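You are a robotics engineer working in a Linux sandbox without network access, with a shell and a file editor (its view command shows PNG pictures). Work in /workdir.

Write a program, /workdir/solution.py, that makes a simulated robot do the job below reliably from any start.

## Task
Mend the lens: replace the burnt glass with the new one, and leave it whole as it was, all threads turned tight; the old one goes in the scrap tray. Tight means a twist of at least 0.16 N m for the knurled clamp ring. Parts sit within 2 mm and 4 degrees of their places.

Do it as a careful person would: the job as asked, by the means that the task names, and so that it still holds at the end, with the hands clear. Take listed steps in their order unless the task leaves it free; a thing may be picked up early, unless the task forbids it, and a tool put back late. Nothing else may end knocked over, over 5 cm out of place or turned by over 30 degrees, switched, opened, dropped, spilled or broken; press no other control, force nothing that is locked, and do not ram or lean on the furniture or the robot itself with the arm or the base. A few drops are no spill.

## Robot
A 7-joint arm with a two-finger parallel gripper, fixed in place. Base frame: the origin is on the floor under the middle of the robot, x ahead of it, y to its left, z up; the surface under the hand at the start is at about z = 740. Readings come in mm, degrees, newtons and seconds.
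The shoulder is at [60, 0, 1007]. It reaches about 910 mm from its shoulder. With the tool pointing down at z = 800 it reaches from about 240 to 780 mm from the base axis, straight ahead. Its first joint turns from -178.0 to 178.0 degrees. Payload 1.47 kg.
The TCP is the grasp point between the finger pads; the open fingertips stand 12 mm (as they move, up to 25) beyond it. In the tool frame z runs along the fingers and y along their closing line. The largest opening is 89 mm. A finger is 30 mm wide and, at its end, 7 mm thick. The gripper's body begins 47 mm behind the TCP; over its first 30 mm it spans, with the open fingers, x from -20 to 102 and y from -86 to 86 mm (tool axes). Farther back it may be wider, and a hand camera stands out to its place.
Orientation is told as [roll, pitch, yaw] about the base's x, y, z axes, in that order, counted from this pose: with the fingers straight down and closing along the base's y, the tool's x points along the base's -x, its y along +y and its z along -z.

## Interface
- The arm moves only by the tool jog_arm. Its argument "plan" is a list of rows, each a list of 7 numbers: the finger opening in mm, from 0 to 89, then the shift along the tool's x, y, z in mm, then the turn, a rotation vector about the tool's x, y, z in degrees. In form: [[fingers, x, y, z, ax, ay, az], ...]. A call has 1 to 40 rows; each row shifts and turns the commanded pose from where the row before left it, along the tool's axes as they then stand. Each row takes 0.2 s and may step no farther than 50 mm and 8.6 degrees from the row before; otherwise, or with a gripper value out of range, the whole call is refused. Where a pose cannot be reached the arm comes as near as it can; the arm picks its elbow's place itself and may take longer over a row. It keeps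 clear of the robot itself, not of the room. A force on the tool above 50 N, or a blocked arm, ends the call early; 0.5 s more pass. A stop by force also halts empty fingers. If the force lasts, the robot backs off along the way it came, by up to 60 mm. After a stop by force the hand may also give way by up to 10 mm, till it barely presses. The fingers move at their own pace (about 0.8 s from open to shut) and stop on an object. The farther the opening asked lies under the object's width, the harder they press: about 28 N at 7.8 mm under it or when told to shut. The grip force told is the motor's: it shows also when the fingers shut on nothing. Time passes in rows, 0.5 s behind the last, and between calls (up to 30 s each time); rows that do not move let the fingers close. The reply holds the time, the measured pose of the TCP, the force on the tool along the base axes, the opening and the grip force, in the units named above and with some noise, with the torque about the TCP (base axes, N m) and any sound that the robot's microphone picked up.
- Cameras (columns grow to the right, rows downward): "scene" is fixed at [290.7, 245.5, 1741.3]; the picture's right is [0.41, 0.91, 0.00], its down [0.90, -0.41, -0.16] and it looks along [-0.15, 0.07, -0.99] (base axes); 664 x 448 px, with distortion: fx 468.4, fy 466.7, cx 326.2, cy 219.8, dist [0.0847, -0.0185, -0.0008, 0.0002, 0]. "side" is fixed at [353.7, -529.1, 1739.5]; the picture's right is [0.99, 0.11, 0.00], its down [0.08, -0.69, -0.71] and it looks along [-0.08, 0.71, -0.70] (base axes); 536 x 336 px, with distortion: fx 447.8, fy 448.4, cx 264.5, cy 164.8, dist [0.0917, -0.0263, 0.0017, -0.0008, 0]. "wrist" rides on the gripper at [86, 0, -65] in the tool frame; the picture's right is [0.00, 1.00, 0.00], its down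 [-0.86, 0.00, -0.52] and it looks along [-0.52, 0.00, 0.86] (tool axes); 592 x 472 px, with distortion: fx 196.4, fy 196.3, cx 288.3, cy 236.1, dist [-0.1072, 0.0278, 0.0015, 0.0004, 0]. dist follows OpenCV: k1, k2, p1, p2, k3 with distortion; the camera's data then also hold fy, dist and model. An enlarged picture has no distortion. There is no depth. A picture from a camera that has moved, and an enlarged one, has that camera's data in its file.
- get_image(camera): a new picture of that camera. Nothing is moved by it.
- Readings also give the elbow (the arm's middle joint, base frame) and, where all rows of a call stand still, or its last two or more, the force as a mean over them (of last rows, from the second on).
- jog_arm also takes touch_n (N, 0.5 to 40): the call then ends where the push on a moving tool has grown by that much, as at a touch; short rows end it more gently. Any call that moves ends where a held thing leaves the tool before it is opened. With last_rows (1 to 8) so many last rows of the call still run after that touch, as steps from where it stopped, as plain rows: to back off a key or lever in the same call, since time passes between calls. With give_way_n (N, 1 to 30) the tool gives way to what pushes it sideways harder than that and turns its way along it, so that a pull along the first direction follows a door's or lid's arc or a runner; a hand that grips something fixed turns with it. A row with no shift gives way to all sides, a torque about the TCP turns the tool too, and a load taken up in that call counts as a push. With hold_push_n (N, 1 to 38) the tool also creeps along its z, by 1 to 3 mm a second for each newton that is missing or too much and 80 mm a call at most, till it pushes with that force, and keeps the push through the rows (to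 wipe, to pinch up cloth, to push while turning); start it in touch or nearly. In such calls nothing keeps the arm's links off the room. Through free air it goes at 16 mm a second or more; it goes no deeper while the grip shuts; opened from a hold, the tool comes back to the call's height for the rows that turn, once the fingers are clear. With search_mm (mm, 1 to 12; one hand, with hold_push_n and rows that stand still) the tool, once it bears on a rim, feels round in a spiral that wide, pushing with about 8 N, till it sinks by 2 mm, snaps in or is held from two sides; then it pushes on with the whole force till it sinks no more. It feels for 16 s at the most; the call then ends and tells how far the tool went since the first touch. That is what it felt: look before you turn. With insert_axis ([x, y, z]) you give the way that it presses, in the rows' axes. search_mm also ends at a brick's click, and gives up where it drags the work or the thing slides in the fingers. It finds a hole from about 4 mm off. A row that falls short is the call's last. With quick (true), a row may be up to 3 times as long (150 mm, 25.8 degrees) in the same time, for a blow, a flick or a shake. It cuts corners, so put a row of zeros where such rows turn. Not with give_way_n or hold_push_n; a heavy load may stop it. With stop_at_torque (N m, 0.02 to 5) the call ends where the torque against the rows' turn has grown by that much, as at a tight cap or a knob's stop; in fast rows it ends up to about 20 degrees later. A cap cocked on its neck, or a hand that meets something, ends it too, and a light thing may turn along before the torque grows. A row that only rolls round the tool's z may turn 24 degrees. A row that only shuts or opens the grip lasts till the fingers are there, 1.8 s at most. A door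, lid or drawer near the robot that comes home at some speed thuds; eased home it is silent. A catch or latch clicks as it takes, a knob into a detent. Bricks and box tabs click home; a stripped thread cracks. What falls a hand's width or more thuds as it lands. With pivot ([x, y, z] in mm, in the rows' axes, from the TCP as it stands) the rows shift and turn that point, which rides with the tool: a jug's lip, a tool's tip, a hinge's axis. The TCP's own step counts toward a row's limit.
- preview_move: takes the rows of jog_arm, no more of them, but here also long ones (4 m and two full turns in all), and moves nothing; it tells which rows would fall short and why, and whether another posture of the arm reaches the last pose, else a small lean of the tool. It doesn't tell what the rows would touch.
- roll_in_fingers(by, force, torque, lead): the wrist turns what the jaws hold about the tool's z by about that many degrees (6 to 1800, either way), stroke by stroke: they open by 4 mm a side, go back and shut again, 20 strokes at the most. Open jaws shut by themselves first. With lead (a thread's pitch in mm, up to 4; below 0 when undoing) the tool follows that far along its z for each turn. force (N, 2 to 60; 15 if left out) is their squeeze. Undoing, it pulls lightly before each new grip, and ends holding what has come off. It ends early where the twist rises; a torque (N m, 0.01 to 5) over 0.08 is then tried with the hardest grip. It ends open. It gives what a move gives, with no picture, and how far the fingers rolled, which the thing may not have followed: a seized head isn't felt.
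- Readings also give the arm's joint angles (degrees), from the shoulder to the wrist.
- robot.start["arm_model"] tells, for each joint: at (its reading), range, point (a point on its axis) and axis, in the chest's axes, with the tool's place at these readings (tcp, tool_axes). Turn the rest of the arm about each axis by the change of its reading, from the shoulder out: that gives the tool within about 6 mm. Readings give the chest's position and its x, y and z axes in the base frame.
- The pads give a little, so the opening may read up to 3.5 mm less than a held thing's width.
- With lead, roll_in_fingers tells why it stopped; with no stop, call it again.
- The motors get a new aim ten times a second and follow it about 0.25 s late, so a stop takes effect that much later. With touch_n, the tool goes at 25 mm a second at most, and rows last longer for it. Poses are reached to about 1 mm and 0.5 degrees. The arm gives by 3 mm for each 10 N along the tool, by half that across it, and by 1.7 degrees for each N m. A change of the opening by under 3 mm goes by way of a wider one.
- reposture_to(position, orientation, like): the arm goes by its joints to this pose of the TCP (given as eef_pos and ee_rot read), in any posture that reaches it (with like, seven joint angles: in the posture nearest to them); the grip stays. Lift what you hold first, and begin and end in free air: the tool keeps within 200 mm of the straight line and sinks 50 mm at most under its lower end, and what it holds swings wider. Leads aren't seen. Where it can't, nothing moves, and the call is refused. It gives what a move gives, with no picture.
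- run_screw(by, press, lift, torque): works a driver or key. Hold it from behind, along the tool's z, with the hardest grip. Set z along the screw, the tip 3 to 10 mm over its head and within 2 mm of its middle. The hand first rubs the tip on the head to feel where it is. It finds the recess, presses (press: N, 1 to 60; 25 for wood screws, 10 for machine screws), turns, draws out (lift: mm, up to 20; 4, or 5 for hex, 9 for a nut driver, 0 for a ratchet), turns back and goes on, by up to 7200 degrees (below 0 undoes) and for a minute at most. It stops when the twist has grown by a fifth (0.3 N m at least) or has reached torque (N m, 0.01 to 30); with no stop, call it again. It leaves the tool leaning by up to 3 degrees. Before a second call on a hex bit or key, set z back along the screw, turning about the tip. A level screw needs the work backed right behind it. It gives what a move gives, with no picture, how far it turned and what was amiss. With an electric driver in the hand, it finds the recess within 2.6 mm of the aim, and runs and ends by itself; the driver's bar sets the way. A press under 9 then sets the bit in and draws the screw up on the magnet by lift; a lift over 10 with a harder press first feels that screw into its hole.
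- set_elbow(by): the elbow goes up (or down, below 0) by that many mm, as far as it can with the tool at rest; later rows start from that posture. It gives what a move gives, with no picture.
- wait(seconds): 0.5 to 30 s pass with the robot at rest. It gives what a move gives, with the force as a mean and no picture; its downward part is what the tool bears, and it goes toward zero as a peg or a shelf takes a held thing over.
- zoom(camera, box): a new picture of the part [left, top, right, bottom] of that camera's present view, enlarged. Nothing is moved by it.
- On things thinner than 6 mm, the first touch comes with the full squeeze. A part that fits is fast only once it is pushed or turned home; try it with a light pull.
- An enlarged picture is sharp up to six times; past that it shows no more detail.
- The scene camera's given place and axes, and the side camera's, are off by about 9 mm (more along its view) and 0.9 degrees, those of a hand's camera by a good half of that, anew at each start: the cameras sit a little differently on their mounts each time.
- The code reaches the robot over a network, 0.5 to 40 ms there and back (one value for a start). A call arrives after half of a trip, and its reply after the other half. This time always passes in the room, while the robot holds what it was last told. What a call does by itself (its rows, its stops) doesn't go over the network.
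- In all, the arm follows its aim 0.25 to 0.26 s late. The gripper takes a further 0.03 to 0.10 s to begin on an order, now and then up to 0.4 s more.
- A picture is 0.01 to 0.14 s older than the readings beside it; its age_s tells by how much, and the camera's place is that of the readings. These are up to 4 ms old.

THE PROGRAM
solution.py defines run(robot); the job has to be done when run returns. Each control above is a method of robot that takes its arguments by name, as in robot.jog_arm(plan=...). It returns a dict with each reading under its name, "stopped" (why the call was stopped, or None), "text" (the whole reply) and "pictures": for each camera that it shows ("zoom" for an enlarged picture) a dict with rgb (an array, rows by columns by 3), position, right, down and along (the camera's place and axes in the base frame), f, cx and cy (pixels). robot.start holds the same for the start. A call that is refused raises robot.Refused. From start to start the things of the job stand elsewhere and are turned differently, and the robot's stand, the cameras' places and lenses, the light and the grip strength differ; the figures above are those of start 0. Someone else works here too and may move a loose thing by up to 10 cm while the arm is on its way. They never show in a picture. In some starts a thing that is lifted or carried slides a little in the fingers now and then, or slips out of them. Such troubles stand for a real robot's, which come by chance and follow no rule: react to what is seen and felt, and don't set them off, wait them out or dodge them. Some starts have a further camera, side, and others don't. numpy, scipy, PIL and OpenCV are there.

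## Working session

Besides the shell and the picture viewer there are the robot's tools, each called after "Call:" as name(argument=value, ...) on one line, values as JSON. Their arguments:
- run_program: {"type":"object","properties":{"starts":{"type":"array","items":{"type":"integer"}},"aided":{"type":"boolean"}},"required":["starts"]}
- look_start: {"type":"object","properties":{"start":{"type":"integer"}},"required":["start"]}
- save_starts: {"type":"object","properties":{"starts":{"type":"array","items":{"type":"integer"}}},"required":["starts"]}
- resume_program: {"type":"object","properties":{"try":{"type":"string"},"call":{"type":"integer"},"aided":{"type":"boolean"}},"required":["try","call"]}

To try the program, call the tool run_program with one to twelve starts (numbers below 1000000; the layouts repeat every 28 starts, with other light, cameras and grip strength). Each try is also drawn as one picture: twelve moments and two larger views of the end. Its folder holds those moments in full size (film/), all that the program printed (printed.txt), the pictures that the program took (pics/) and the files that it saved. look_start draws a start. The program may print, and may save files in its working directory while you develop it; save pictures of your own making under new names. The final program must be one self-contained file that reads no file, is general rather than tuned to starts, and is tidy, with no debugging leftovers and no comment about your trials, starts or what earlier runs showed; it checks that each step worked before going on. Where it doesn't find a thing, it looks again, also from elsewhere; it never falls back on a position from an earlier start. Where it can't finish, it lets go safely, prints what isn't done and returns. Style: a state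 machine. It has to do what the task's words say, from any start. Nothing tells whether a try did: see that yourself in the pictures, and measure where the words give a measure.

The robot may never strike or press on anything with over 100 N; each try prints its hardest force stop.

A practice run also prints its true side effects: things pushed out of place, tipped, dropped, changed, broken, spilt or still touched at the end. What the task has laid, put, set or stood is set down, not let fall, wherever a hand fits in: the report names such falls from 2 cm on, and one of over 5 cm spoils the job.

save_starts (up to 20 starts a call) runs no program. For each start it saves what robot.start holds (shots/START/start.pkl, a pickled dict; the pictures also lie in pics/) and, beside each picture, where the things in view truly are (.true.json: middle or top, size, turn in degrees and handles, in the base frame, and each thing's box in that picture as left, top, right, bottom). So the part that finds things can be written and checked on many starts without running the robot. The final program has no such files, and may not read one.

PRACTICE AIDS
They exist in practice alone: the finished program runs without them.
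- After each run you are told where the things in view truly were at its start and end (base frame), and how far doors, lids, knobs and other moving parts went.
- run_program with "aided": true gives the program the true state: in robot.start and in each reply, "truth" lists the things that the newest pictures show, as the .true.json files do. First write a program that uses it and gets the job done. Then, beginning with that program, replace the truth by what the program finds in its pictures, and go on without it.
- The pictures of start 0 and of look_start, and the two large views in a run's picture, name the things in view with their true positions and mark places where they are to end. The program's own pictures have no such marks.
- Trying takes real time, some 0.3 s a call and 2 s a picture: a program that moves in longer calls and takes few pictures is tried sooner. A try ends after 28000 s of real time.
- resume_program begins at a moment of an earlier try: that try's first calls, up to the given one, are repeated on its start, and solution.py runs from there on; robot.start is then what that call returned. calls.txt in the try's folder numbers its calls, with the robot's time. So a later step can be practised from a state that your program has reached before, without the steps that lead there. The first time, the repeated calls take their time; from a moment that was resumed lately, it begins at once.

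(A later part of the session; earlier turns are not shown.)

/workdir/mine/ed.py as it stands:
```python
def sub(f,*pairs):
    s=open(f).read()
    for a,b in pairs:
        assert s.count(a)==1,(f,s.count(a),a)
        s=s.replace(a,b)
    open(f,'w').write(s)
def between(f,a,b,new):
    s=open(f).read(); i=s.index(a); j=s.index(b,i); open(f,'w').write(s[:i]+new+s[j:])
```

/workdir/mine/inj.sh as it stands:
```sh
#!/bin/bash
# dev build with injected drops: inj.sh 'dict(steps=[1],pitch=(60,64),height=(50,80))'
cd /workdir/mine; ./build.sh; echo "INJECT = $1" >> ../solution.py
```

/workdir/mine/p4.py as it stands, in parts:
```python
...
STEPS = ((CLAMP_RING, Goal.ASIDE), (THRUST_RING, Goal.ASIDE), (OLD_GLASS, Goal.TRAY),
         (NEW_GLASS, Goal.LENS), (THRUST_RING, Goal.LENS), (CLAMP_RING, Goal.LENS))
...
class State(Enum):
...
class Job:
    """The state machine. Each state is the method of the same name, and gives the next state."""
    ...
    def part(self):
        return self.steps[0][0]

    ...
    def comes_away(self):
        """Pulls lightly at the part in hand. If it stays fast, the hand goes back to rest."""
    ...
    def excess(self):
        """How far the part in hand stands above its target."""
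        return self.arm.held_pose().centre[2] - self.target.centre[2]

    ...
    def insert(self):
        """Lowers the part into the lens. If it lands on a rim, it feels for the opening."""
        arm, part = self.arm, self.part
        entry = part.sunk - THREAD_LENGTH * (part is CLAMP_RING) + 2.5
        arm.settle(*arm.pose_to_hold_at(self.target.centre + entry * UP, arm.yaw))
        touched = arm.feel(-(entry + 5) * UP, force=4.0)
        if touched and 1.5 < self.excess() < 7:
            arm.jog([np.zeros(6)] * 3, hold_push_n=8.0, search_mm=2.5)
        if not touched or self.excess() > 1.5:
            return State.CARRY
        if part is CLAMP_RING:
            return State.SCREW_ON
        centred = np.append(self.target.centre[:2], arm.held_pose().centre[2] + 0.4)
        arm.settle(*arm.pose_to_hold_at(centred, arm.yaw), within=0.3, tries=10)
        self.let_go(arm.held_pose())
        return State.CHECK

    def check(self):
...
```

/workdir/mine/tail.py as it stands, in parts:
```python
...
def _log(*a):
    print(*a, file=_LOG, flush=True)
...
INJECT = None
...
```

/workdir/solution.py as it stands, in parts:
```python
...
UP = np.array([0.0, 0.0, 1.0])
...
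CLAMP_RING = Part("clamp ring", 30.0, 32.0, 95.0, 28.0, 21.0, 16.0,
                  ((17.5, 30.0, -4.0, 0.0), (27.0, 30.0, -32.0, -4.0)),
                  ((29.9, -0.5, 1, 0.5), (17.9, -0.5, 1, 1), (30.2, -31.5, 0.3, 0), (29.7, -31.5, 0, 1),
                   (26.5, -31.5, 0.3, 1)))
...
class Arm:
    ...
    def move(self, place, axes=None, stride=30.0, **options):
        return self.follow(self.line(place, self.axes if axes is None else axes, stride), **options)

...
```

```bash
cd /workdir; sed -n 277,364p mine/p4.py; cat mine/tail.py
```

```text
        arm.settle(top + (tip_length(gap) + 14) * UP, arm.axes, within=1)
        felt = np.inf
        for rise in (4, 25):   # twice, since a jolt may pass for a touch
            if not arm.feel((top[2] - 14 + tip_length(gap) - arm.place[2]) * UP):
                raise Halt("the top of the lens was not felt")
            if arm.place[2] - tip_length(gap) < felt - 1.5:
                felt = arm.place[2] - tip_length(gap)
            arm.move(arm.place + rise * UP)
        arm.set_opening(WIDEST)
        mount, pose = solve_mount(pictures, poses, felt)
        if pose.support < LEAST_SUPPORT:
            return State.FIND_LENS
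        arm.mount = mount
        self.bench = Bench(pose.centre)
        return State.SURVEY

    def survey(self):
        """Maps the bench, and makes sure of the tray and the new glass before the lens is opened."""
        bench = self.bench
        for _ in self.viewpoints():
            picture, hidden = self.arm.wide()
            bench.update(picture, hidden)
            if (NEW_GLASS in bench.parts or self.spot(NEW_GLASS, picture, hidden)) and bench.tray is not None:
                return State.APPROACH
        raise Halt(f"the {'scrap tray' if bench.tray is None else NEW_GLASS.name} was not found")

    # ------------------------------------------------------------------------ picking up

    def plan_grip(self, part, pose, angles=GRIP_ANGLES):
        """The room that the best grip on a part leaves the hand, with its tool pose and opening.

        The hand comes as nearly from the part's top as it can, so a part that has fallen over is
        set down a quarter turn nearer to upright each time.
        """
        arm, width = self.arm, 2 * part.radius
        seated = self.in_lens(part, pose, THREAD_LENGTH)
        yaws = arm.yaws(pose.centre)
        if part is CLAMP_RING and seated:
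            yaws = sorted(yaws)[2:]
        bite = part.bite - (1.7 if seated and part is THRUST_RING else 0)   # keeps the pads off the glass below
        options = sorted(product(enumerate(yaws), angles, (FINGER_ROOM, 6), (0,) if seated else (0, 2.5)),
                         key=lambda option: option[0][0] + 2 * abs(option[1]) - 2 * option[2] + 40 * option[3])
        wanted = 0.5 if seated else 3.0 if pose.tilt < 45 else 1.0
        best = (-np.inf, None, None, None)
        for (_, yaw), angle, spare, raised in options:
            place, axes = grip_pose(part, pose, yaw, angle, bite)
            place = place + raised * UP
            if not arm.can_lean(place, axes, 65):
                continue
            above = place - (HOVER + part.bite) * axes[:, 2]
            sight = np.linspace(above + axes @ CAMERA_PLACE, middle_of(part, pose), 12)[:-3]
            room = min(self.room(place, axes, width, [part]), self.room(place, axes, width + spare, [part]),
                       self.room(above, axes, width + spare), self.bench.clearance(sight, [part]).min())
            failures = sum(abs(axes[:, 1] @ bad[:, 1]) > 0.93 and axes[:, 2] @ bad[:, 2] > 0.97
                           for bad in self.bad_grips)
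            room = min(room, wanted) - 0.8 * failures
            if room > best[0] and (room < LEAST_ROOM or arm.reaches(place, axes)):
                best = (room, place, axes, width + spare)
            if best[0] >= wanted:
                break
        return best

    def approach(self):
        """Goes to just above the part and looks at it from there."""
        arm, part = self.arm, self.part
        expected = self.bench.parts[part]
        _, place, axes, opening = self.plan_grip(part, expected)
        if place is None:
            raise Halt(f"the {part.name} lies out of the hand's reach")
        arm.set_opening(opening)
        self.travel(place - (HOVER + part.bite) * axes[:, 2], axes)
        if not self.look_again(part):
            return self.lost()
        pose = self.bench.parts[part]
        if np.linalg.norm(pose.centre - expected.centre) > 6 or angle_between(pose.axis, expected.axis) > 6:
            return State.APPROACH
        return self.next_step() if self.is_placed() and self.steps[0] != STEPS[-1] else State.GRASP

    def search(self):
        """Looks for a part on the bench and on the lens: from here first, then from all round."""
        arm, bench, part = self.arm, self.bench, self.part
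        arm.set_opening(WIDEST)
        arm.move(arm.place + max(0, bench.z + 170 - arm.place[2]) * UP, stride=15)
        on_lens = ways_to_lie(part, foot_of(part, bench.seat(part)) + 2 * UP)
        for _ in chain([None], self.viewpoints()):
            picture, hidden = arm.wide()
            bench.update(picture, hidden)
            if self.spot(part, picture, hidden) or self.note(part, self.look(part, 18, *on_lens)):


# ======================================================================= DEV ONLY
import pickle as _pk, time as _time, traceback as _tb
_LOG = open("log.txt", "w"); _REC = []; _TRUTH = {}
def _log(*a):
    print(*a, file=_LOG, flush=True)
_print = print
def print(*a, **k):
    _print(*a, **k)
    if not k: _log("PRINT", *a)
_NAMES = {"new glass": "new glass", "burnt glass": "burnt glass", "thrust ring": "green thrust ring", "clamp ring": "knurled clamp ring"}
class _Proxy:
    def __init__(s, robot):
        s.r = robot; s.start = robot.start; s.Refused = robot.Refused; s.n = 0; s.note(robot.start)
    def note(s, r):
        for t in r.get("truth") or []:
            old = _TRUTH.get(t["name"]); _TRUTH[t["name"]] = t
            if old and "centre" in t and (np.abs(np.array(old["centre"]) - t["centre"]).max() > 1.5 or abs(old.get("tilt", 0) - t.get("tilt", 0)) > 1):
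                _log("      TRUTH", t["name"], old["centre"], "->", t["centre"], "tilt", t.get("tilt"), "yaw", t.get("yaw"))
    def __getattr__(s, name):
        f = getattr(s.r, name)
        def call(**k):
            r = f(**k); s.n += 1
            opts = {a: b for a, b in k.items() if a != "plan"}
            if "plan" in k:
                P = np.array(k["plan"]); opts["rows"] = len(P); opts["g"] = float(P[-1, 0]); opts["d"] = np.round(P[:, 1:].sum(0), 1).tolist()
            if "eef_pos" in r and name != "get_image":
                ex = [l for l in r["text"].split("\n") if not l.startswith(("chest", "elbow", "t:", "eef_pos", "ee_rot", "contact_force", "moment", "grip_", "joint", "mean force"))]
                _log(f"  {s.n} {name[:4]} {opts} t{r['t']} p{r['eef_pos']} r{r['ee_rot']} F{r.get('mean force', r['contact_force'])} Mz{r['moment'][2]} w{r['grip_width']} g{r['grip_force']} j7 {r['joint angles'][6]}", " | ".join(e[:150] for e in ex))
            else:
                _log(f"  {s.n} {name} {opts}")
            s.note(r)
            return r
        return call
_fit = fit_part
def fit_part(picture, part, guesses, reach, level=False):
    t = _time.process_time(); pose = _fit(picture, part, guesses, reach, level)
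    T = _TRUTH.get(_NAMES[part.name]); mid = pose.centre - pose.axis * part.height / 2
    ok = looks_like(part, picture, pose, True)
    _log(f"    FIT {part.name} top {np.round(pose.centre, 2)} tilt {pose.tilt:.1f} sup {pose.support:.2f} like {ok} dguess {np.round(pose.centre - guesses[0].centre, 1)} cpu {_time.process_time() - t:.1f}",
         f"err {np.round(mid - T['centre'], 1)} ttilt {T.get('tilt')}" if T else "")
    _REC.append(dict(n=_P[0].n, part=part.name, jpg=cv2.imencode(".png", picture.rgb.astype(np.uint8))[1], pic={k: v for k, v in vars(picture).items() if k != "rgb"},
                     guesses=[(g.centre, g.axis) for g in guesses], reach=reach, pose=(pose.centre, pose.axis, pose.support), truth=T, tcp=(_J[0].arm.place, _J[0].arm.axes), held=_J[0].arm.held is not None, w=_J[0].arm.reply["grip_width"]))
    return pose
_P = []; _J = []; _WIDE = []
_wide = Arm.wide
def _w(self):
    picture, hidden = _wide(self)
    _WIDE.append(dict(n=_P[0].n, jpg=cv2.imencode(".png", picture.rgb.astype(np.uint8))[1], pic={k: v for k, v in vars(picture).items() if k != "rgb"}, hidden=cv2.imencode(".png", hidden)[1],
                      truth=dict(_TRUTH), lens=_J[0].bench and _J[0].bench.lens, tcp=(self.place, self.axes)))
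    return picture, hidden
Arm.wide = _w
def _wrap(name):
    f = getattr(Job, name)
    def g(self):
        _log(f"STATE {name} {self.steps[0][0].name if self.steps else ''} {self.steps[0][1].name if self.steps else ''} cpu {_time.process_time():.0f}")
        out = f(self)
        if name == "calibrate" and self.bench: _log("    LENS", np.round(self.bench.lens, 2), "mount", np.round(self.arm.mount, 2))
        if name in ("survey", "carry", "search"): _log("    BENCH", *[(n, r and (np.round(r.middle[:2]).tolist(), float(r.angle))) for n, r in vars(self.bench).items() if n in ("plate", "pad", "tray", "card")])
        if name == "carry" and self.arm.hold: _log("    HOLD", np.round(self.arm.hold.centre, 2), np.round(self.arm.hold.axis, 3), "target", self.target and np.round(self.target.centre, 1))
        return out
    setattr(Job, name, g)
for _s in State:
    if _s is not State.DONE: _wrap(_s.name.lower())
INJECT = None
def _inject(job):
    """dev: let the part fall from a tilted hand, once, to test the recovery"""
    arm = job.arm; rng = job.rng
    if INJECT.get("side") and job.part.is_glass:
        spot = job.bench.bare_spots(job.part)[0]
        for off in (60, -60, 75, -75, 45, -45):
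            yaw = arm.bearing(spot) - 180 + off
            ax = hand_axes(yaw) @ turn([0, 58, 0])
            if arm.can_lean(spot, ax, 65): break
        place = np.append(spot[:2], job.bench.z + 25) - ax @ middle_of(job.part, arm.hold)
        job.travel(place, ax); arm.move(place + 12 * UP, ax, stride=4); arm.feel(-16 * UP)
        _log("    INJECT side", job.part.name, np.round(arm.held_pose().centre), round(arm.held_pose().tilt))
        arm.set_opening(70); arm.move(arm.place + 70 * UP, stride=8); raise Dropped()
    lo, hi = INJECT["pitch"]
    yaw = arm.bearing(arm.place) - 180 + rng.choice([-1, 1]) * rng.uniform(50, 80)
    spot = job.bench.bare_spots(job.part)[0] if rng.random() > INJECT.get("here", 0) else (job.bench.tray.middle if job.goal is Goal.TRAY else job.bench.lens) + np.append(rng.uniform(-1, 1, 2) * INJECT.get("spread", 35), 0)
    axes = hand_axes(yaw) @ turn([0, rng.uniform(lo, hi), 0])
    place = np.append(spot[:2], job.bench.z + rng.uniform(*INJECT["height"])) - axes @ arm.hold.centre
    job.travel(place, axes)
    _log("    INJECT", job.part.name, np.round(arm.held_pose().centre), round(arm.held_pose().tilt))
    arm.opening = 2 * job.part.radius + 16
    arm.jog([np.zeros(6)] * 6)
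    arm.held = None; raise Dropped()
_pg = Job.plan_grip
def _p(self, part, pose, angles=GRIP_ANGLES):
    if INJECT and INJECT.get("side") and part.is_glass and self.steps[0] in STEPS and STEPS.index(self.steps[0]) in getattr(self, "todo", INJECT["steps"]):
        angles = (INJECT["side"],)
    return _pg(self, part, pose, angles)
Job.plan_grip = _p
_take = Job.take
def _t(self, part, pose, place, axes, opening):
    k = STEPS.index(self.steps[0]) if self.steps[0] in STEPS else -1
    if INJECT and k in INJECT.get("deep", []) and len(self.steps) == 6 - k and pose.tilt < 5:
        INJECT["deep"].remove(k); d = foot_of(part, pose)[2] + 1.2 + tip_length(46) - place[2]; _log("    INJECT deep", part.name, round(d, 1))
        ok = _take(self, part, pose, place + d * UP, axes, opening)
        if ok: self.arm.hold.centre[2] -= d
        return ok
    return _take(self, part, pose, place, axes, opening)
Job.take = _t
_carry = Job.carry
def _c(self):
    if INJECT:
        if not hasattr(self, "rng"):
            self.rng = np.random.default_rng(int(abs(self.bench.lens[0] * 1000 + self.arm.mount[0] * 1e4))); self.todo = list(INJECT["steps"])
        k = STEPS.index(self.steps[0]) if self.steps[0] in STEPS else -1
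        if k == 2 and INJECT.pop("tray", None):
            t = self.bench.tray; d = 95 * heading(self.rng.uniform(0, 360))
            self.bench.tray = Rectangle(t.middle + d, t.angle + self.rng.uniform(-30, 30), t.size); _log("    INJECT tray", d.round())
        if k in self.todo and len(self.steps) == 6 - k:
            self.todo.remove(k); self.travel(self.arm.place, self.arm.axes); self.bench.update(*self.arm.wide()); _inject(self)
    return _carry(self)
Job.carry = _c
def run(robot):
    _P.append(_Proxy(robot)); _J.append(Job(_P[0]))
    try:
        _J[0].run()
    except Exception:
        _log(_tb.format_exc()); _print(_tb.format_exc())
    _pk.dump(_WIDE, open("wide.pkl", "wb")); _pk.dump(_REC, open("fits.pkl", "wb"))
```

```bash
cd /workdir; sed -n 1,330p mine/p3.py
```

```text
# ---------------------------------------------------------------------------- the arm

POINTING_DOWN = np.diag([-1.0, 1.0, -1.0])
CAMERA_PLACE = np.array([86.3, 0.0, -65.4])
CAMERA_AXES = np.array([[0, 1, 0], [-0.856, 0, -0.517], [-0.517, 0, 0.856]]).T
WIDEST = 89.0
YAW_RANGE = (-330.0, -25.0)   # the hand's yaw that the last joint allows, from the arm's own heading


def tip_length(opening):
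    """How far the fingertips stand beyond the TCP."""
    return np.interp(opening, [0, 30, 46, 60, 70, 89], [24.5, 25.3, 23.8, 21.4, 18.9, 12.5])


@lru_cache(maxsize=None)
def hand_blocks(opening):
    """The hand as blocks of points in the tool frame: fingers, links, body, wrist and camera."""
    gap, tip = opening / 2, tip_length(opening)
    fingers = [((-15, gap, tip - 14), (15, gap + 7.5, tip), 4),
               ((-15, gap, tip - 38), (15, gap + 14, tip - 14), 7),
               ((-19, gap - 3, -47), (19, gap + 28, tip - 38), 10),
               ((-20, gap - 10, -100), (20, gap / 2 + 64, -47), 14)]
    mirrored = [((low[0], -high[1], low[2]), (high[0], -low[1], high[2]), step) for low, high, step in fingers]
    body = [((-40, -62, -190), (40, 62, -68), 25), ((-75, -75, -320), (75, 75, -190), 45),
            ((60, -20, -110), (104, 20, -47), 15)]
    return [np.stack(np.meshgrid(*(np.linspace(a, b, int((b - a) / step) + 2) for a, b in zip(low, high))),
                     -1).reshape(-1, 3) for low, high, step in fingers + mirrored + body]


def part_points(part, pose):
    """Points all over a part's outside."""
    return np.concatenate([pose.centre + z * pose.axis + r * spokes(pose.axis, 24)
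                           for inner, outer, low, high in part.walls for r in (inner, outer) for z in (low, high)])


def hand_axes(yaw, lean=np.eye(3)):
    return turn(yaw * UP) @ lean @ POINTING_DOWN


def grip_pose(part, pose, yaw, angle, bite):
    """The tool pose that holds a part across its width, with the hand at that angle from the part's top.

    The pads meet the part's axis where they stay clear of the bench, both now and when it is set down.
    """
    closing = heading(yaw + 90)
    closing = unit(closing - (closing @ pose.axis) * pose.axis + 1e-9)
    axes = np.stack([np.cross(pose.axis, closing), closing, -pose.axis], 1) @ turn([0, angle, 0])
    depth, aside, back = (np.interp(abs(angle), (0, 30, 90, 120, 150, 180), values) for values in (
        (bite, bite - 1, part.waist, 4.2, 7, 3.5), (0, -6, 0, 15, 6, 0), (0, 0, 10, 3.5, 0, 0)))
    on_pad = np.array([np.sign(angle) * aside, 0, tip_length(2 * part.radius) - back])
    return pose.centre - depth * pose.axis - axes @ on_pad, axes


class Halt(Exception):
    """The job cannot go on."""


class Blocked(Exception):
    """The arm was stopped on its way."""


class Dropped(Exception):
    """The part in hand has left the fingers."""


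class Arm:
    """Moves the hand in the base frame and takes its pictures."""

    def __init__(self, robot):
        self.robot = robot
        model = robot.start["arm_model"]
        joints, tcp = np.array(model["point"]), np.array(model["tcp"])
        self.shoulder = np.array(robot.start["chest position"]) + joints[1]
        self.span = np.linalg.norm(joints[3] - joints[1]) + np.linalg.norm(joints[5] - joints[3])
        self.wrist_back = abs((joints[5] - tcp) @ model["axis"][6])
        self.wrist_aside = np.sqrt(np.sum((joints[5] - tcp) ** 2) - self.wrist_back ** 2)
        self.camera = robot.start["pictures"]["wrist"]
        self.mount = np.zeros(6)
        self.opening = WIDEST
        self.held = None     # the part in the fingers
        self.hold = None     # its pose in the tool frame
        self.read(robot.start)

    def read(self, reply):
        self.reply = reply
        self.place = np.array(reply["eef_pos"], float)
        self.axes = Rotation.from_euler("xyz", reply["ee_rot"], degrees=True).as_matrix() @ POINTING_DOWN
        self.force = np.array(reply.get("mean force", reply["contact_force"]), float)
        return reply

    def bearing(self, place):
        return np.degrees(np.arctan2(place[1] - self.shoulder[1], place[0] - self.shoulder[0]))

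    def split(self, place, axes, near=-180.0):
        """A tool orientation as a yaw, on the turn nearest `near` from the arm's heading, and a lean."""
        level = swing(-axes[:, 2], UP) @ axes
        yaw = np.degrees(np.arctan2(-level[1, 0], -level[0, 0]))
        yaw += 360 * np.round((self.bearing(place) + near - yaw) / 360)
        return yaw, turn(-yaw * UP) @ axes @ POINTING_DOWN

    @property
    def yaw(self):
        joints = self.reply["joint angles"]
        return self.split(self.place, self.axes, -180 - joints[6] - joints[4] * np.cos(np.radians(joints[5])))[0]

    def yaws(self, place, step=15.0):
        """The yaws that the hand can take at a place, the nearest to its present one first."""
        low, high = self.bearing(place) + np.array(YAW_RANGE)
        yaws = self.yaw + step * np.arange(-int(360 / step), int(360 / step) + 1)
        return sorted(yaws[(yaws >= low) & (yaws <= high)], key=lambda yaw: abs(yaw - self.yaw))

    def can_lean(self, place, axes, most):
        """Whether the hand leans by no more than that, and where it leans far, not towards the robot."""
        lean = angle_between(-axes[:, 2], UP)
        yaw = self.split(place, axes)[0] - self.bearing(place)
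        outward = angle_between(unit(axes[:2, 2] + 1e-9), heading(self.bearing(place))[:2])
        return YAW_RANGE[0] - 5 < yaw < YAW_RANGE[1] + 5 and lean < most and (lean < 42 or outward < 110)

    def reaches(self, place, axes):
        """Whether the joints allow a leaning hand to come down to a pose from above."""
        if angle_between(-axes[:, 2], UP) < 20:
            return True
        way = self.line(place + 60 * UP, axes, stride=150, sweep=30) + [(place, axes)]
        return "every row is in reach" in self.robot.preview_move(plan=self.plan(self.rows(way)))["text"]

    def spare_reach(self, place, axes):
        """By how much the arm is longer than a tool pose needs."""
        along = axes[:, 2]
        inward = self.shoulder - (place - self.wrist_back * along)
        aside = unit(inward - (inward @ along) * along)
        return self.span - 4 - np.linalg.norm(inward - self.wrist_aside * aside)

    def line(self, place, axes, stride=30.0, sweep=8.0):
        """The tool poses on the way to one, never turning through the wrist's stop.

        The hand turns and travels upright, since the wrist may flip over if it does so while it leans.
        """
        corners = [(self.place, self.yaw, self.split(self.place, self.axes)[1]), (place, *self.split(place, axes))]
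        if abs(corners[1][1] - self.yaw) > 15 or np.linalg.norm((place - self.place)[:2]) > 90:
            corners[1:1] = [(point, yaw, np.eye(3)) for point, yaw, lean in corners if lean[2, 2] < 0.98]
        poses = []
        for (place0, yaw0, lean0), (place1, yaw1, lean1) in zip(corners, corners[1:]):
            tilt = rotvec_of(lean0.T @ lean1)
            count = int(max(np.linalg.norm(place1 - place0) / stride,
                            (abs(yaw1 - yaw0) + np.linalg.norm(tilt)) / sweep)) + 1
            poses += [(place0 + s * (place1 - place0), hand_axes(yaw0 + s * (yaw1 - yaw0), lean0 @ turn(s * tilt)))
                      for s in np.arange(1, count + 1) / count]
        return poses

    def rows(self, poses):
        """The shifts and turns that take the tool through those poses."""
        return [np.append(axes.T @ (next_place - place), rotvec_of(axes.T @ next_axes))
                for (place, axes), (next_place, next_axes) in zip([(self.place, self.axes)] + poses, poses)]

    def plan(self, rows):
        return [[float(self.opening), *map(float, row)] for row in rows]

    def jog(self, rows, **options):
        """Runs rows of shift and turn at the present opening. Gives the reason if they were stopped."""
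        for first in range(0, len(rows), 40):
            stopped = self.read(self.robot.jog_arm(plan=self.plan(rows[first:first + 40]), **options))["stopped"]
            if self.held is not None and not self.grips(self.held):
                self.held = None
                raise Dropped()
            if stopped:
                return stopped
        return None

    def follow(self, poses, rest=0, **options):
        return self.jog(self.rows(poses) + [np.zeros(6)] * rest, **options)

    def is_at(self, place, axes):
        return np.linalg.norm(self.place - place) < 8 and angle_between(self.axes[:, 2], axes[:, 2]) < 5

    def untangle(self):
        """Lifts the hand and takes the arm back, by its joints, to the posture that it began in."""
        start = self.robot.start
        self.move(np.append(self.place[:2], start["eef_pos"][2]))
        self.read(self.robot.reposture_to(position=start["eef_pos"], orientation=start["ee_rot"],
                                          like=start["joint angles"]))

    def move(self, place, axes=None, stride=30.0, **options):
        return self.follow(self.line(place, self.axes if axes is None else axes, stride), **options)

    def settle(self, place, axes, within=0.5, tries=6):
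        """Moves to a pose and corrects until what lies between the fingertips is that near to its aim."""
        for attempt in range(tries):
            miss = self.place - place + 18 * (self.axes[:, 2] - axes[:, 2])
            if (np.linalg.norm(miss[:2]) < within and abs(miss[2]) < 0.3 + within
                    and angle_between(self.axes[:, 0], axes[:, 0]) < 1):
                break
            self.move(place, axes, stride=10)
            within += 0.02 * attempt

    def feel(self, shift, force=3.0, stride=1.0):
        """Moves by a shift until the hand meets something. Tells whether it did."""
        count = int(np.linalg.norm(shift) / stride) + 1
        return self.jog([np.append(self.axes.T @ shift / count, np.zeros(3))] * count, touch_n=force) is not None

    def set_opening(self, opening):
        self.held = None
        if opening != self.opening:
            self.opening = opening
            self.jog([np.zeros(6)] * 2)

    def grips(self, part):
        return -4 < self.reply["grip_width"] - 2 * part.radius < 3 and self.reply["grip_force"] > 5

    def close_on(self, part, pose):
        """Shuts the fingers on a part at that pose. Tells whether they hold it."""
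        self.opening = 0.0
        self.jog([np.zeros(6)] * 4)
        if self.grips(part):
            self.held = part
            self.note_hold(pose)
        return self.held is not None

    def note_hold(self, pose):
        self.hold = Pose(self.axes.T @ (pose.centre - self.place), self.axes.T @ pose.axis)

    def held_pose(self):
        return Pose(self.place + self.axes @ self.hold.centre, self.axes @ self.hold.axis)

    def pose_to_hold_at(self, centre, yaw, axis=UP):
        """The tool pose that has the part in hand at that centre and axis."""
        axes = swing(hand_axes(yaw) @ self.hold.axis, axis) @ hand_axes(yaw)
        return centre - axes @ self.hold.centre, axes

    def load_points(self, place, axes):
        return part_points(self.held, Pose(place + axes @ self.hold.centre, axes @ self.hold.axis))

    def anchored(self, data):
        """A hand camera picture, placed by the TCP reading so that both tell of the same frame."""
        axes = np.array([data["right"], data["down"], data["along"]]).T
        return Picture({**data, "position": self.place + axes @ CAMERA_AXES.T @ CAMERA_PLACE}, self.mount)

    def wide(self):
        """A whole picture from the hand, and the mask of what the hand and its load cover in it."""
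        picture = self.anchored(self.robot.get_image(camera="wrist")["pictures"]["wrist"])
        blocks = [self.place + block @ self.axes.T for block in hand_blocks(round(self.reply["grip_width"]))[:-1]]
        if self.held is not None:
            blocks.append(self.load_points(self.place, self.axes))
        mask = np.zeros(picture.rgb.shape[:2], np.uint8)
        for block in blocks:
            ahead = block[(block - picture.place) @ picture.axes[:, 2] > 10]
            if len(ahead) > 2:
                cv2.fillConvexPoly(mask, cv2.convexHull(picture.project(ahead).astype(np.int32)), 255)
        return picture, cv2.dilate(mask, np.ones((9, 9), np.uint8))

    def zoom(self, point, radius):
        """An enlarged picture of what lies within a radius of a point."""
        right, down, along = (self.axes @ CAMERA_AXES).T
        view = self.anchored({**self.camera, "right": right, "down": down, "along": along})
        half = view.size / view.size[1] * max(radius * view.pixels_per_mm(point), view.size[1] / 12)
        half = np.minimum(half, view.size / 2)
        middle = np.clip(view.project(point), half, view.size - half)
        box = [int(value) for value in (*(middle - half), *(middle + half))]
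        return self.anchored(self.robot.zoom(camera="wrist", box=box)["pictures"]["zoom"])


# ---------------------------------------------------------------------------- the bench

PLATE_SIZE, PLATE_TOP = (110.0, 110.0), 8.0
PAD_SIZE, PAD_TOP = (80.0, 80.0), 8.0
TRAY_SIZE, TRAY_TOP, TRAY_FLOOR = (130.0, 100.0), 25.0, 4.0
CARD_LENGTH, CARD_TOP, CARD_DEPTH, CARD_LEAN = 420.0, 265.0, 195.0, 26.0
BARREL = ((46.0, 22.0), (38.0, 56.0), (33.0, 63.0), (27.0, 71.0))   # radius and top of each step
MAP_HALF = 480.0


@dataclass
class Rectangle:
    middle: np.ndarray
    angle: float
    size: tuple

    def local(self, points):
        return (points - self.middle) @ np.stack([heading(self.angle), heading(self.angle + 90)], 1)

    def outside(self, points):
        """How far points lie outside of it, seen from above; below zero within."""
        return (np.abs(self.local(points)) - np.array(self.size) / 2).max(-1)


class Bench:
    """What is known to stand on the bench."""

    def __init__(self, top):
        self.z = top[2] - CLAMP_RING.seat
        self.lens = np.array([top[0], top[1], self.z])
        self.plate = self.card = self.tray = self.pad = None
        self.parts = {part: self.seat(part) for part in (OLD_GLASS, THRUST_RING, CLAMP_RING)}
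        self.grid = self.bare = None
        self.spoilt = []     # places where setting a part down did not work out

    def seat(self, part):
        return Pose(self.lens + part.seat * UP, UP)

    def grounded(self, part, pose, eye):
        """A pose that all but rests squarely on the bench, slid along the line of sight until it does."""
        axis = min((UP, -UP, unit(pose.axis * [1, 1, 0] + 1e-9)), key=lambda axis: angle_between(axis, pose.axis))
        middle = middle_of(part, pose)
        rise = middle[2] - half_height(part, axis) - self.z
        in_tray = self.tray is not None and self.tray.outside(middle) < 0
        if abs(rise) > 4.5 or angle_between(axis, pose.axis) > 3 or in_tray:
            return pose
        middle = middle - rise * (middle - eye) / (middle - eye)[2]
        return Pose(middle + part.height / 2 * axis, axis)

    def view(self, picture, hidden=None, height=0.0):
        return TopView(picture, self.lens, MAP_HALF, self.z + height, hidden=hidden)

    def update(self, picture, hidden):
        """Adds what a wide picture shows of the bare bench and of the large things on it."""
        view = self.view(picture, hidden)
        self.grid = view.points
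        self.bare = view.wood if self.bare is None else np.where(view.seen, view.wood, self.bare)
        self.card = self.card or self.spot_card(view)
        view = self.view(picture, hidden, PLATE_TOP)
        if self.plate is None:
            score, _, angle = view.best_rectangle(view.grey, view.wood, PLATE_SIZE, self.lens, 0)
            self.plate = Rectangle(self.lens, angle, PLATE_SIZE) if score > 1.1 else None
        rubber = view.dark & view.grey
        likeness = view.ring_mean(rubber, 0, 38) * view.ring_mean(view.wood, 58, 66)
        likeness *= self.before_card(view.points) & (np.linalg.norm(view.points - self.lens, axis=-1) > 70)
        for _, near in view.peaks(likeness, 0.3, count=2, apart=60):
            score, middle, angle = view.best_rectangle(rubber, view.wood, PAD_SIZE, near, 16)
            if score > 1.5:
```

```bash
cd /workdir; ls -d runs/037*; ls runs/037*721*; cat runs/037*721*/printed.txt; grep -n "search_mm" runs/037*721*/calls.txt | cut -c1-250; wc -l runs/037*721*/calls.txt
```

```text
runs/037_start701
runs/037_start703
runs/037_start706
runs/037_start709
runs/037_start712
runs/037_start715
runs/037_start716
runs/037_start718
runs/037_start721
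runs/037_start724
runs/037_start725
runs/037_start727
calls.txt
film
film.png
pics
printed.txt
solution.py
The clamp ring is set aside.
The thrust ring is set aside.
The burnt glass is laid in the scrap tray.
The new glass slipped out of the fingers.
The new glass is fitted to the lens.
The thrust ring is fitted to the lens.
The clamp ring slipped out of the fingers.
The clamp ring is set aside.
The thrust ring is fitted to the lens.
The clamp ring is tight at 0.27 N m.
The clamp ring is fitted to the lens.
The lens is mended.
311 runs/037_start721/calls.txt
```

```bash
cd /workdir; sed -n 195,260p runs/037_start721/calls.txt | cut -c1-260
```

```text
195 382.0 s jog_arm
196 383.3 s jog_arm
197 383.4 s get_image
198 386.2 s zoom
199 387.6 s zoom
200 389.5 s zoom
201 391.4 s zoom
202 393.4 s zoom
203 394.8 s jog_arm
204 402.2 s jog_arm
205 402.2 s zoom
206 404.3 s jog_arm
207 406.2 s jog_arm
208 407.0 s jog_arm
209 407.7 s jog_arm
210 408.4 s jog_arm
211 409.2 s jog_arm
212 409.9 s jog_arm
213 411.7 s jog_arm
214 413.4 s jog_arm
215 414.1 s jog_arm
216 416.4 s jog_arm
217 423.8 s jog_arm
218 426.9 s jog_arm
219 428.4 s jog_arm
220 428.5 s get_image
221 434.8 s jog_arm
222 434.8 s zoom
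223 436.0 s jog_arm
224 439.1 s jog_arm
225 441.0 s jog_arm
226 442.2 s jog_arm
227 444.3 s jog_arm
228 444.4 s zoom
229 445.6 s jog_arm
230 448.8 s jog_arm
231 448.8 s zoom
232 450.5 s jog_arm
233 453.6 s jog_arm
234 453.7 s zoom
235 455.7 s jog_arm
236 457.7 s jog_arm
237 458.4 s jog_arm
238 459.2 s jog_arm
239 460.9 s jog_arm
240 463.2 s jog_arm
241 467.3 s jog_arm
242 467.3 s zoom
243 469.0 s jog_arm
244 470.0 s jog_arm
245 470.9 s jog_arm
246 471.7 s jog_arm
247 472.4 s jog_arm
248 478.4 s jog_arm
249 479.1 s jog_arm
250 487.6 s jog_arm
251 489.8 s jog_arm
252 495.4 s jog_arm
253 496.1 s jog_arm
254 497.8 s jog_arm
255 498.6 s jog_arm
256 507.1 s jog_arm
257 508.3 s jog_arm
258 514.0 s jog_arm
259 515.8 s jog_arm
260 516.5 s jog_arm
```

```bash
cd /workdir/mine; cp p4.py bak/p4_v2.py 2>/dev/null || (mkdir -p bak2; cp p4.py bak2/p4_v2.py); python3 - <<'E'
from ed import sub
sub("p4.py", ('''        """Lowers the part into the lens. If it lands on a rim, it feels for the opening."""
''','''        """Lowers the part into the lens. If it lands on a rim, it feels for the opening.

        A part that does not seem to be home is taken out for a new try, if a light pull shows it to be free.
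        """
'''),
('''        if not touched or self.excess() > 1.5:
            return State.CARRY
        if part is CLAMP_RING:
            return State.SCREW_ON
''','''        if not touched or self.excess() > 1.5:
            arm.move(arm.place + 1.0 * UP, rest=2)
            if self.comes_away():
                return State.CARRY
            if part is CLAMP_RING:
                return State.UNSCREW
        elif part is CLAMP_RING:
            return State.SCREW_ON
'''))
sub("tail.py", ('''_carry = Job.carry
''','''_insert = State and Job.insert
def _i(self):
    k = STEPS.index(self.steps[0]) if self.steps[0] in STEPS else -1
    if INJECT and k in INJECT.get("false", {}):
        d = INJECT["false"].pop(k); _log("    INJECT false hold", self.part.name, d)
        self.arm.hold.centre[2] -= d
    return _insert(self)
Job.insert = _i
_carry = Job.carry
'''))
E
sed -i 's/_insert = State and Job.insert/_insert = Job.insert/' tail.py
./inj.sh 'dict(steps=[],false={3:2.2,4:2.2,5:2.2})'; tail -3 ../solution.py; cat lg.sh
```

```text
1555 vis.py
        _log(_tb.format_exc()); _print(_tb.format_exc())
    _pk.dump(_WIDE, open("wide.pkl", "wb")); _pk.dump(_REC, open("fits.pkl", "wb"))
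INJECT = dict(steps=[],false={3:2.2,4:2.2,5:2.2})
#!/bin/bash
# compact log view
sed -e "s/jog_ //; s/'rows': /n/; s/'g': /g/; s/'d': //; s/'touch_n': /T/; s/[{}']//g; s/, / /g; s/stopped in row/STOP/; s/: the force on the tool changed.*//; s/camera: wrist//; s/-0\.0\b/0/g; s/\b0\.0\b/0/g" $1 | cut -c1-${2:-200}
```

Call:
run_program(starts=[206,207,208], aided=true)

```text
start 206: the program ran to its end; ended at 497 s after 245 calls; force stops 0; side effects: none; picture: runs/038_start206/film.png
truly, at the start (base frame, mm): new glass middle [200.0, 471.0, 747.0], turned 78.0 degrees; green thrust ring middle [293.0, 548.0, 824.0], turned -45.0 degrees; knurled clamp ring middle [293.0, 548.0, 819.0], turned -45.0 degrees; burnt glass middle [293.0, 548.0, 814.0], turned -45.0 degrees; lens scrap top [425.0, 329.0, 744.0], turned -58.0 degrees; scrap tray middle [425.0, 329.0, 752.0], turned -58.0 degrees
truly, at the end (base frame, mm): new glass middle [293.0, 548.0, 814.0], turned 78.0 degrees; green thrust ring middle [293.0, 548.0, 824.0], turned -40.0 degrees; knurled clamp ring middle [293.0, 548.0, 819.0], turned 150.0 degrees; burnt glass middle [426.0, 330.0, 751.0], turned -45.0 degrees; lens scrap top [425.0, 329.0, 744.0], turned -58.0 degrees; scrap tray middle [425.0, 329.0, 752.0], turned -58.0 degrees; lens leaflet middle [416.0, 681.0, 873.0], turned -49.0 degrees
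The clamp ring is set aside.
The thrust ring is set aside.
The burnt glass is laid in the scrap tray.
The new glass is fitted to the lens.
The thrust ring is fitted to the lens.
The clamp ring is tight at 0.26 N m.
The clamp ring is fitted to the lens.
The lens is mended.

start 207: the program ran to its end; ended at 509 s after 252 calls; force stops 0; side effects: none; picture: runs/038_start207/film.png
truly, at the start (base frame, mm): new glass middle [152.0, 444.0, 747.0], turned 64.0 degrees; green thrust ring middle [258.0, 513.0, 824.0], turned -45.0 degrees; knurled clamp ring middle [258.0, 513.0, 819.0], turned -45.0 degrees; burnt glass middle [258.0, 513.0, 814.0], turned -45.0 degrees; lens scrap top [404.0, 368.0, 744.0], turned -38.0 degrees; scrap tray middle [404.0, 368.0, 752.0], turned -38.0 degrees
truly, at the end (base frame, mm): new glass middle [258.0, 512.0, 814.0], turned 69.0 degrees; green thrust ring middle [258.0, 512.0, 824.0], turned -44.0 degrees; knurled clamp ring middle [258.0, 513.0, 819.0], turned -61.0 degrees; burnt glass middle [405.0, 369.0, 751.0], turned -164.0 degrees; lens scrap top [404.0, 368.0, 744.0], turned -38.0 degrees; scrap tray middle [404.0, 368.0, 752.0], turned -38.0 degrees; lens leaflet middle [372.0, 660.0, 873.0], turned -43.0 degrees; rubber pad middle [124.0, 619.0, 744.0], turned -45.0 degrees
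The clamp ring is set aside.
The thrust ring is set aside.
The burnt glass is laid in the scrap tray.
The new glass is fitted to the lens.
The thrust ring is fitted to the lens.
The clamp ring is tight at 0.26 N m.
The clamp ring is fitted to the lens.
The lens is mended.

start 208: the program ran to its end; ended at 534 s after 269 calls; force stops 0; side effects: none; picture: runs/038_start208/film.png
truly, at the start (base frame, mm): new glass middle [55.0, 641.0, 747.0], turned 72.0 degrees; green thrust ring middle [293.0, 477.0, 824.0], turned -45.0 degrees; knurled clamp ring middle [293.0, 477.0, 819.0], turned -45.0 degrees; burnt glass middle [293.0, 477.0, 814.0], turned -45.0 degrees; lens scrap top [418.0, 340.0, 744.0], turned -35.0 degrees; rubber pad middle [159.0, 583.0, 744.0], turned -45.0 degrees
truly, at the end (base frame, mm): new glass middle [294.0, 477.0, 814.0], turned 68.0 degrees; green thrust ring middle [293.0, 477.0, 824.0], turned -44.0 degrees; knurled clamp ring middle [293.0, 477.0, 819.0], turned -92.0 degrees; burnt glass middle [417.0, 343.0, 751.0], turned -165.0 degrees; lens scrap top [418.0, 340.0, 744.0], turned -35.0 degrees; scrap tray middle [418.0, 340.0, 752.0], turned -35.0 degrees; lens leaflet middle [455.0, 589.0, 873.0], turned -45.0 degrees; rubber pad middle [159.0, 583.0, 744.0], turned -45.0 degrees
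The clamp ring is set aside.
The thrust ring is set aside.
The burnt glass is laid in the scrap tray.
The new glass is fitted to the lens.
The thrust ring is fitted to the lens.
The clamp ring is tight at 0.24 N m.
The clamp ring is fitted to the lens.
The lens is mended.
```

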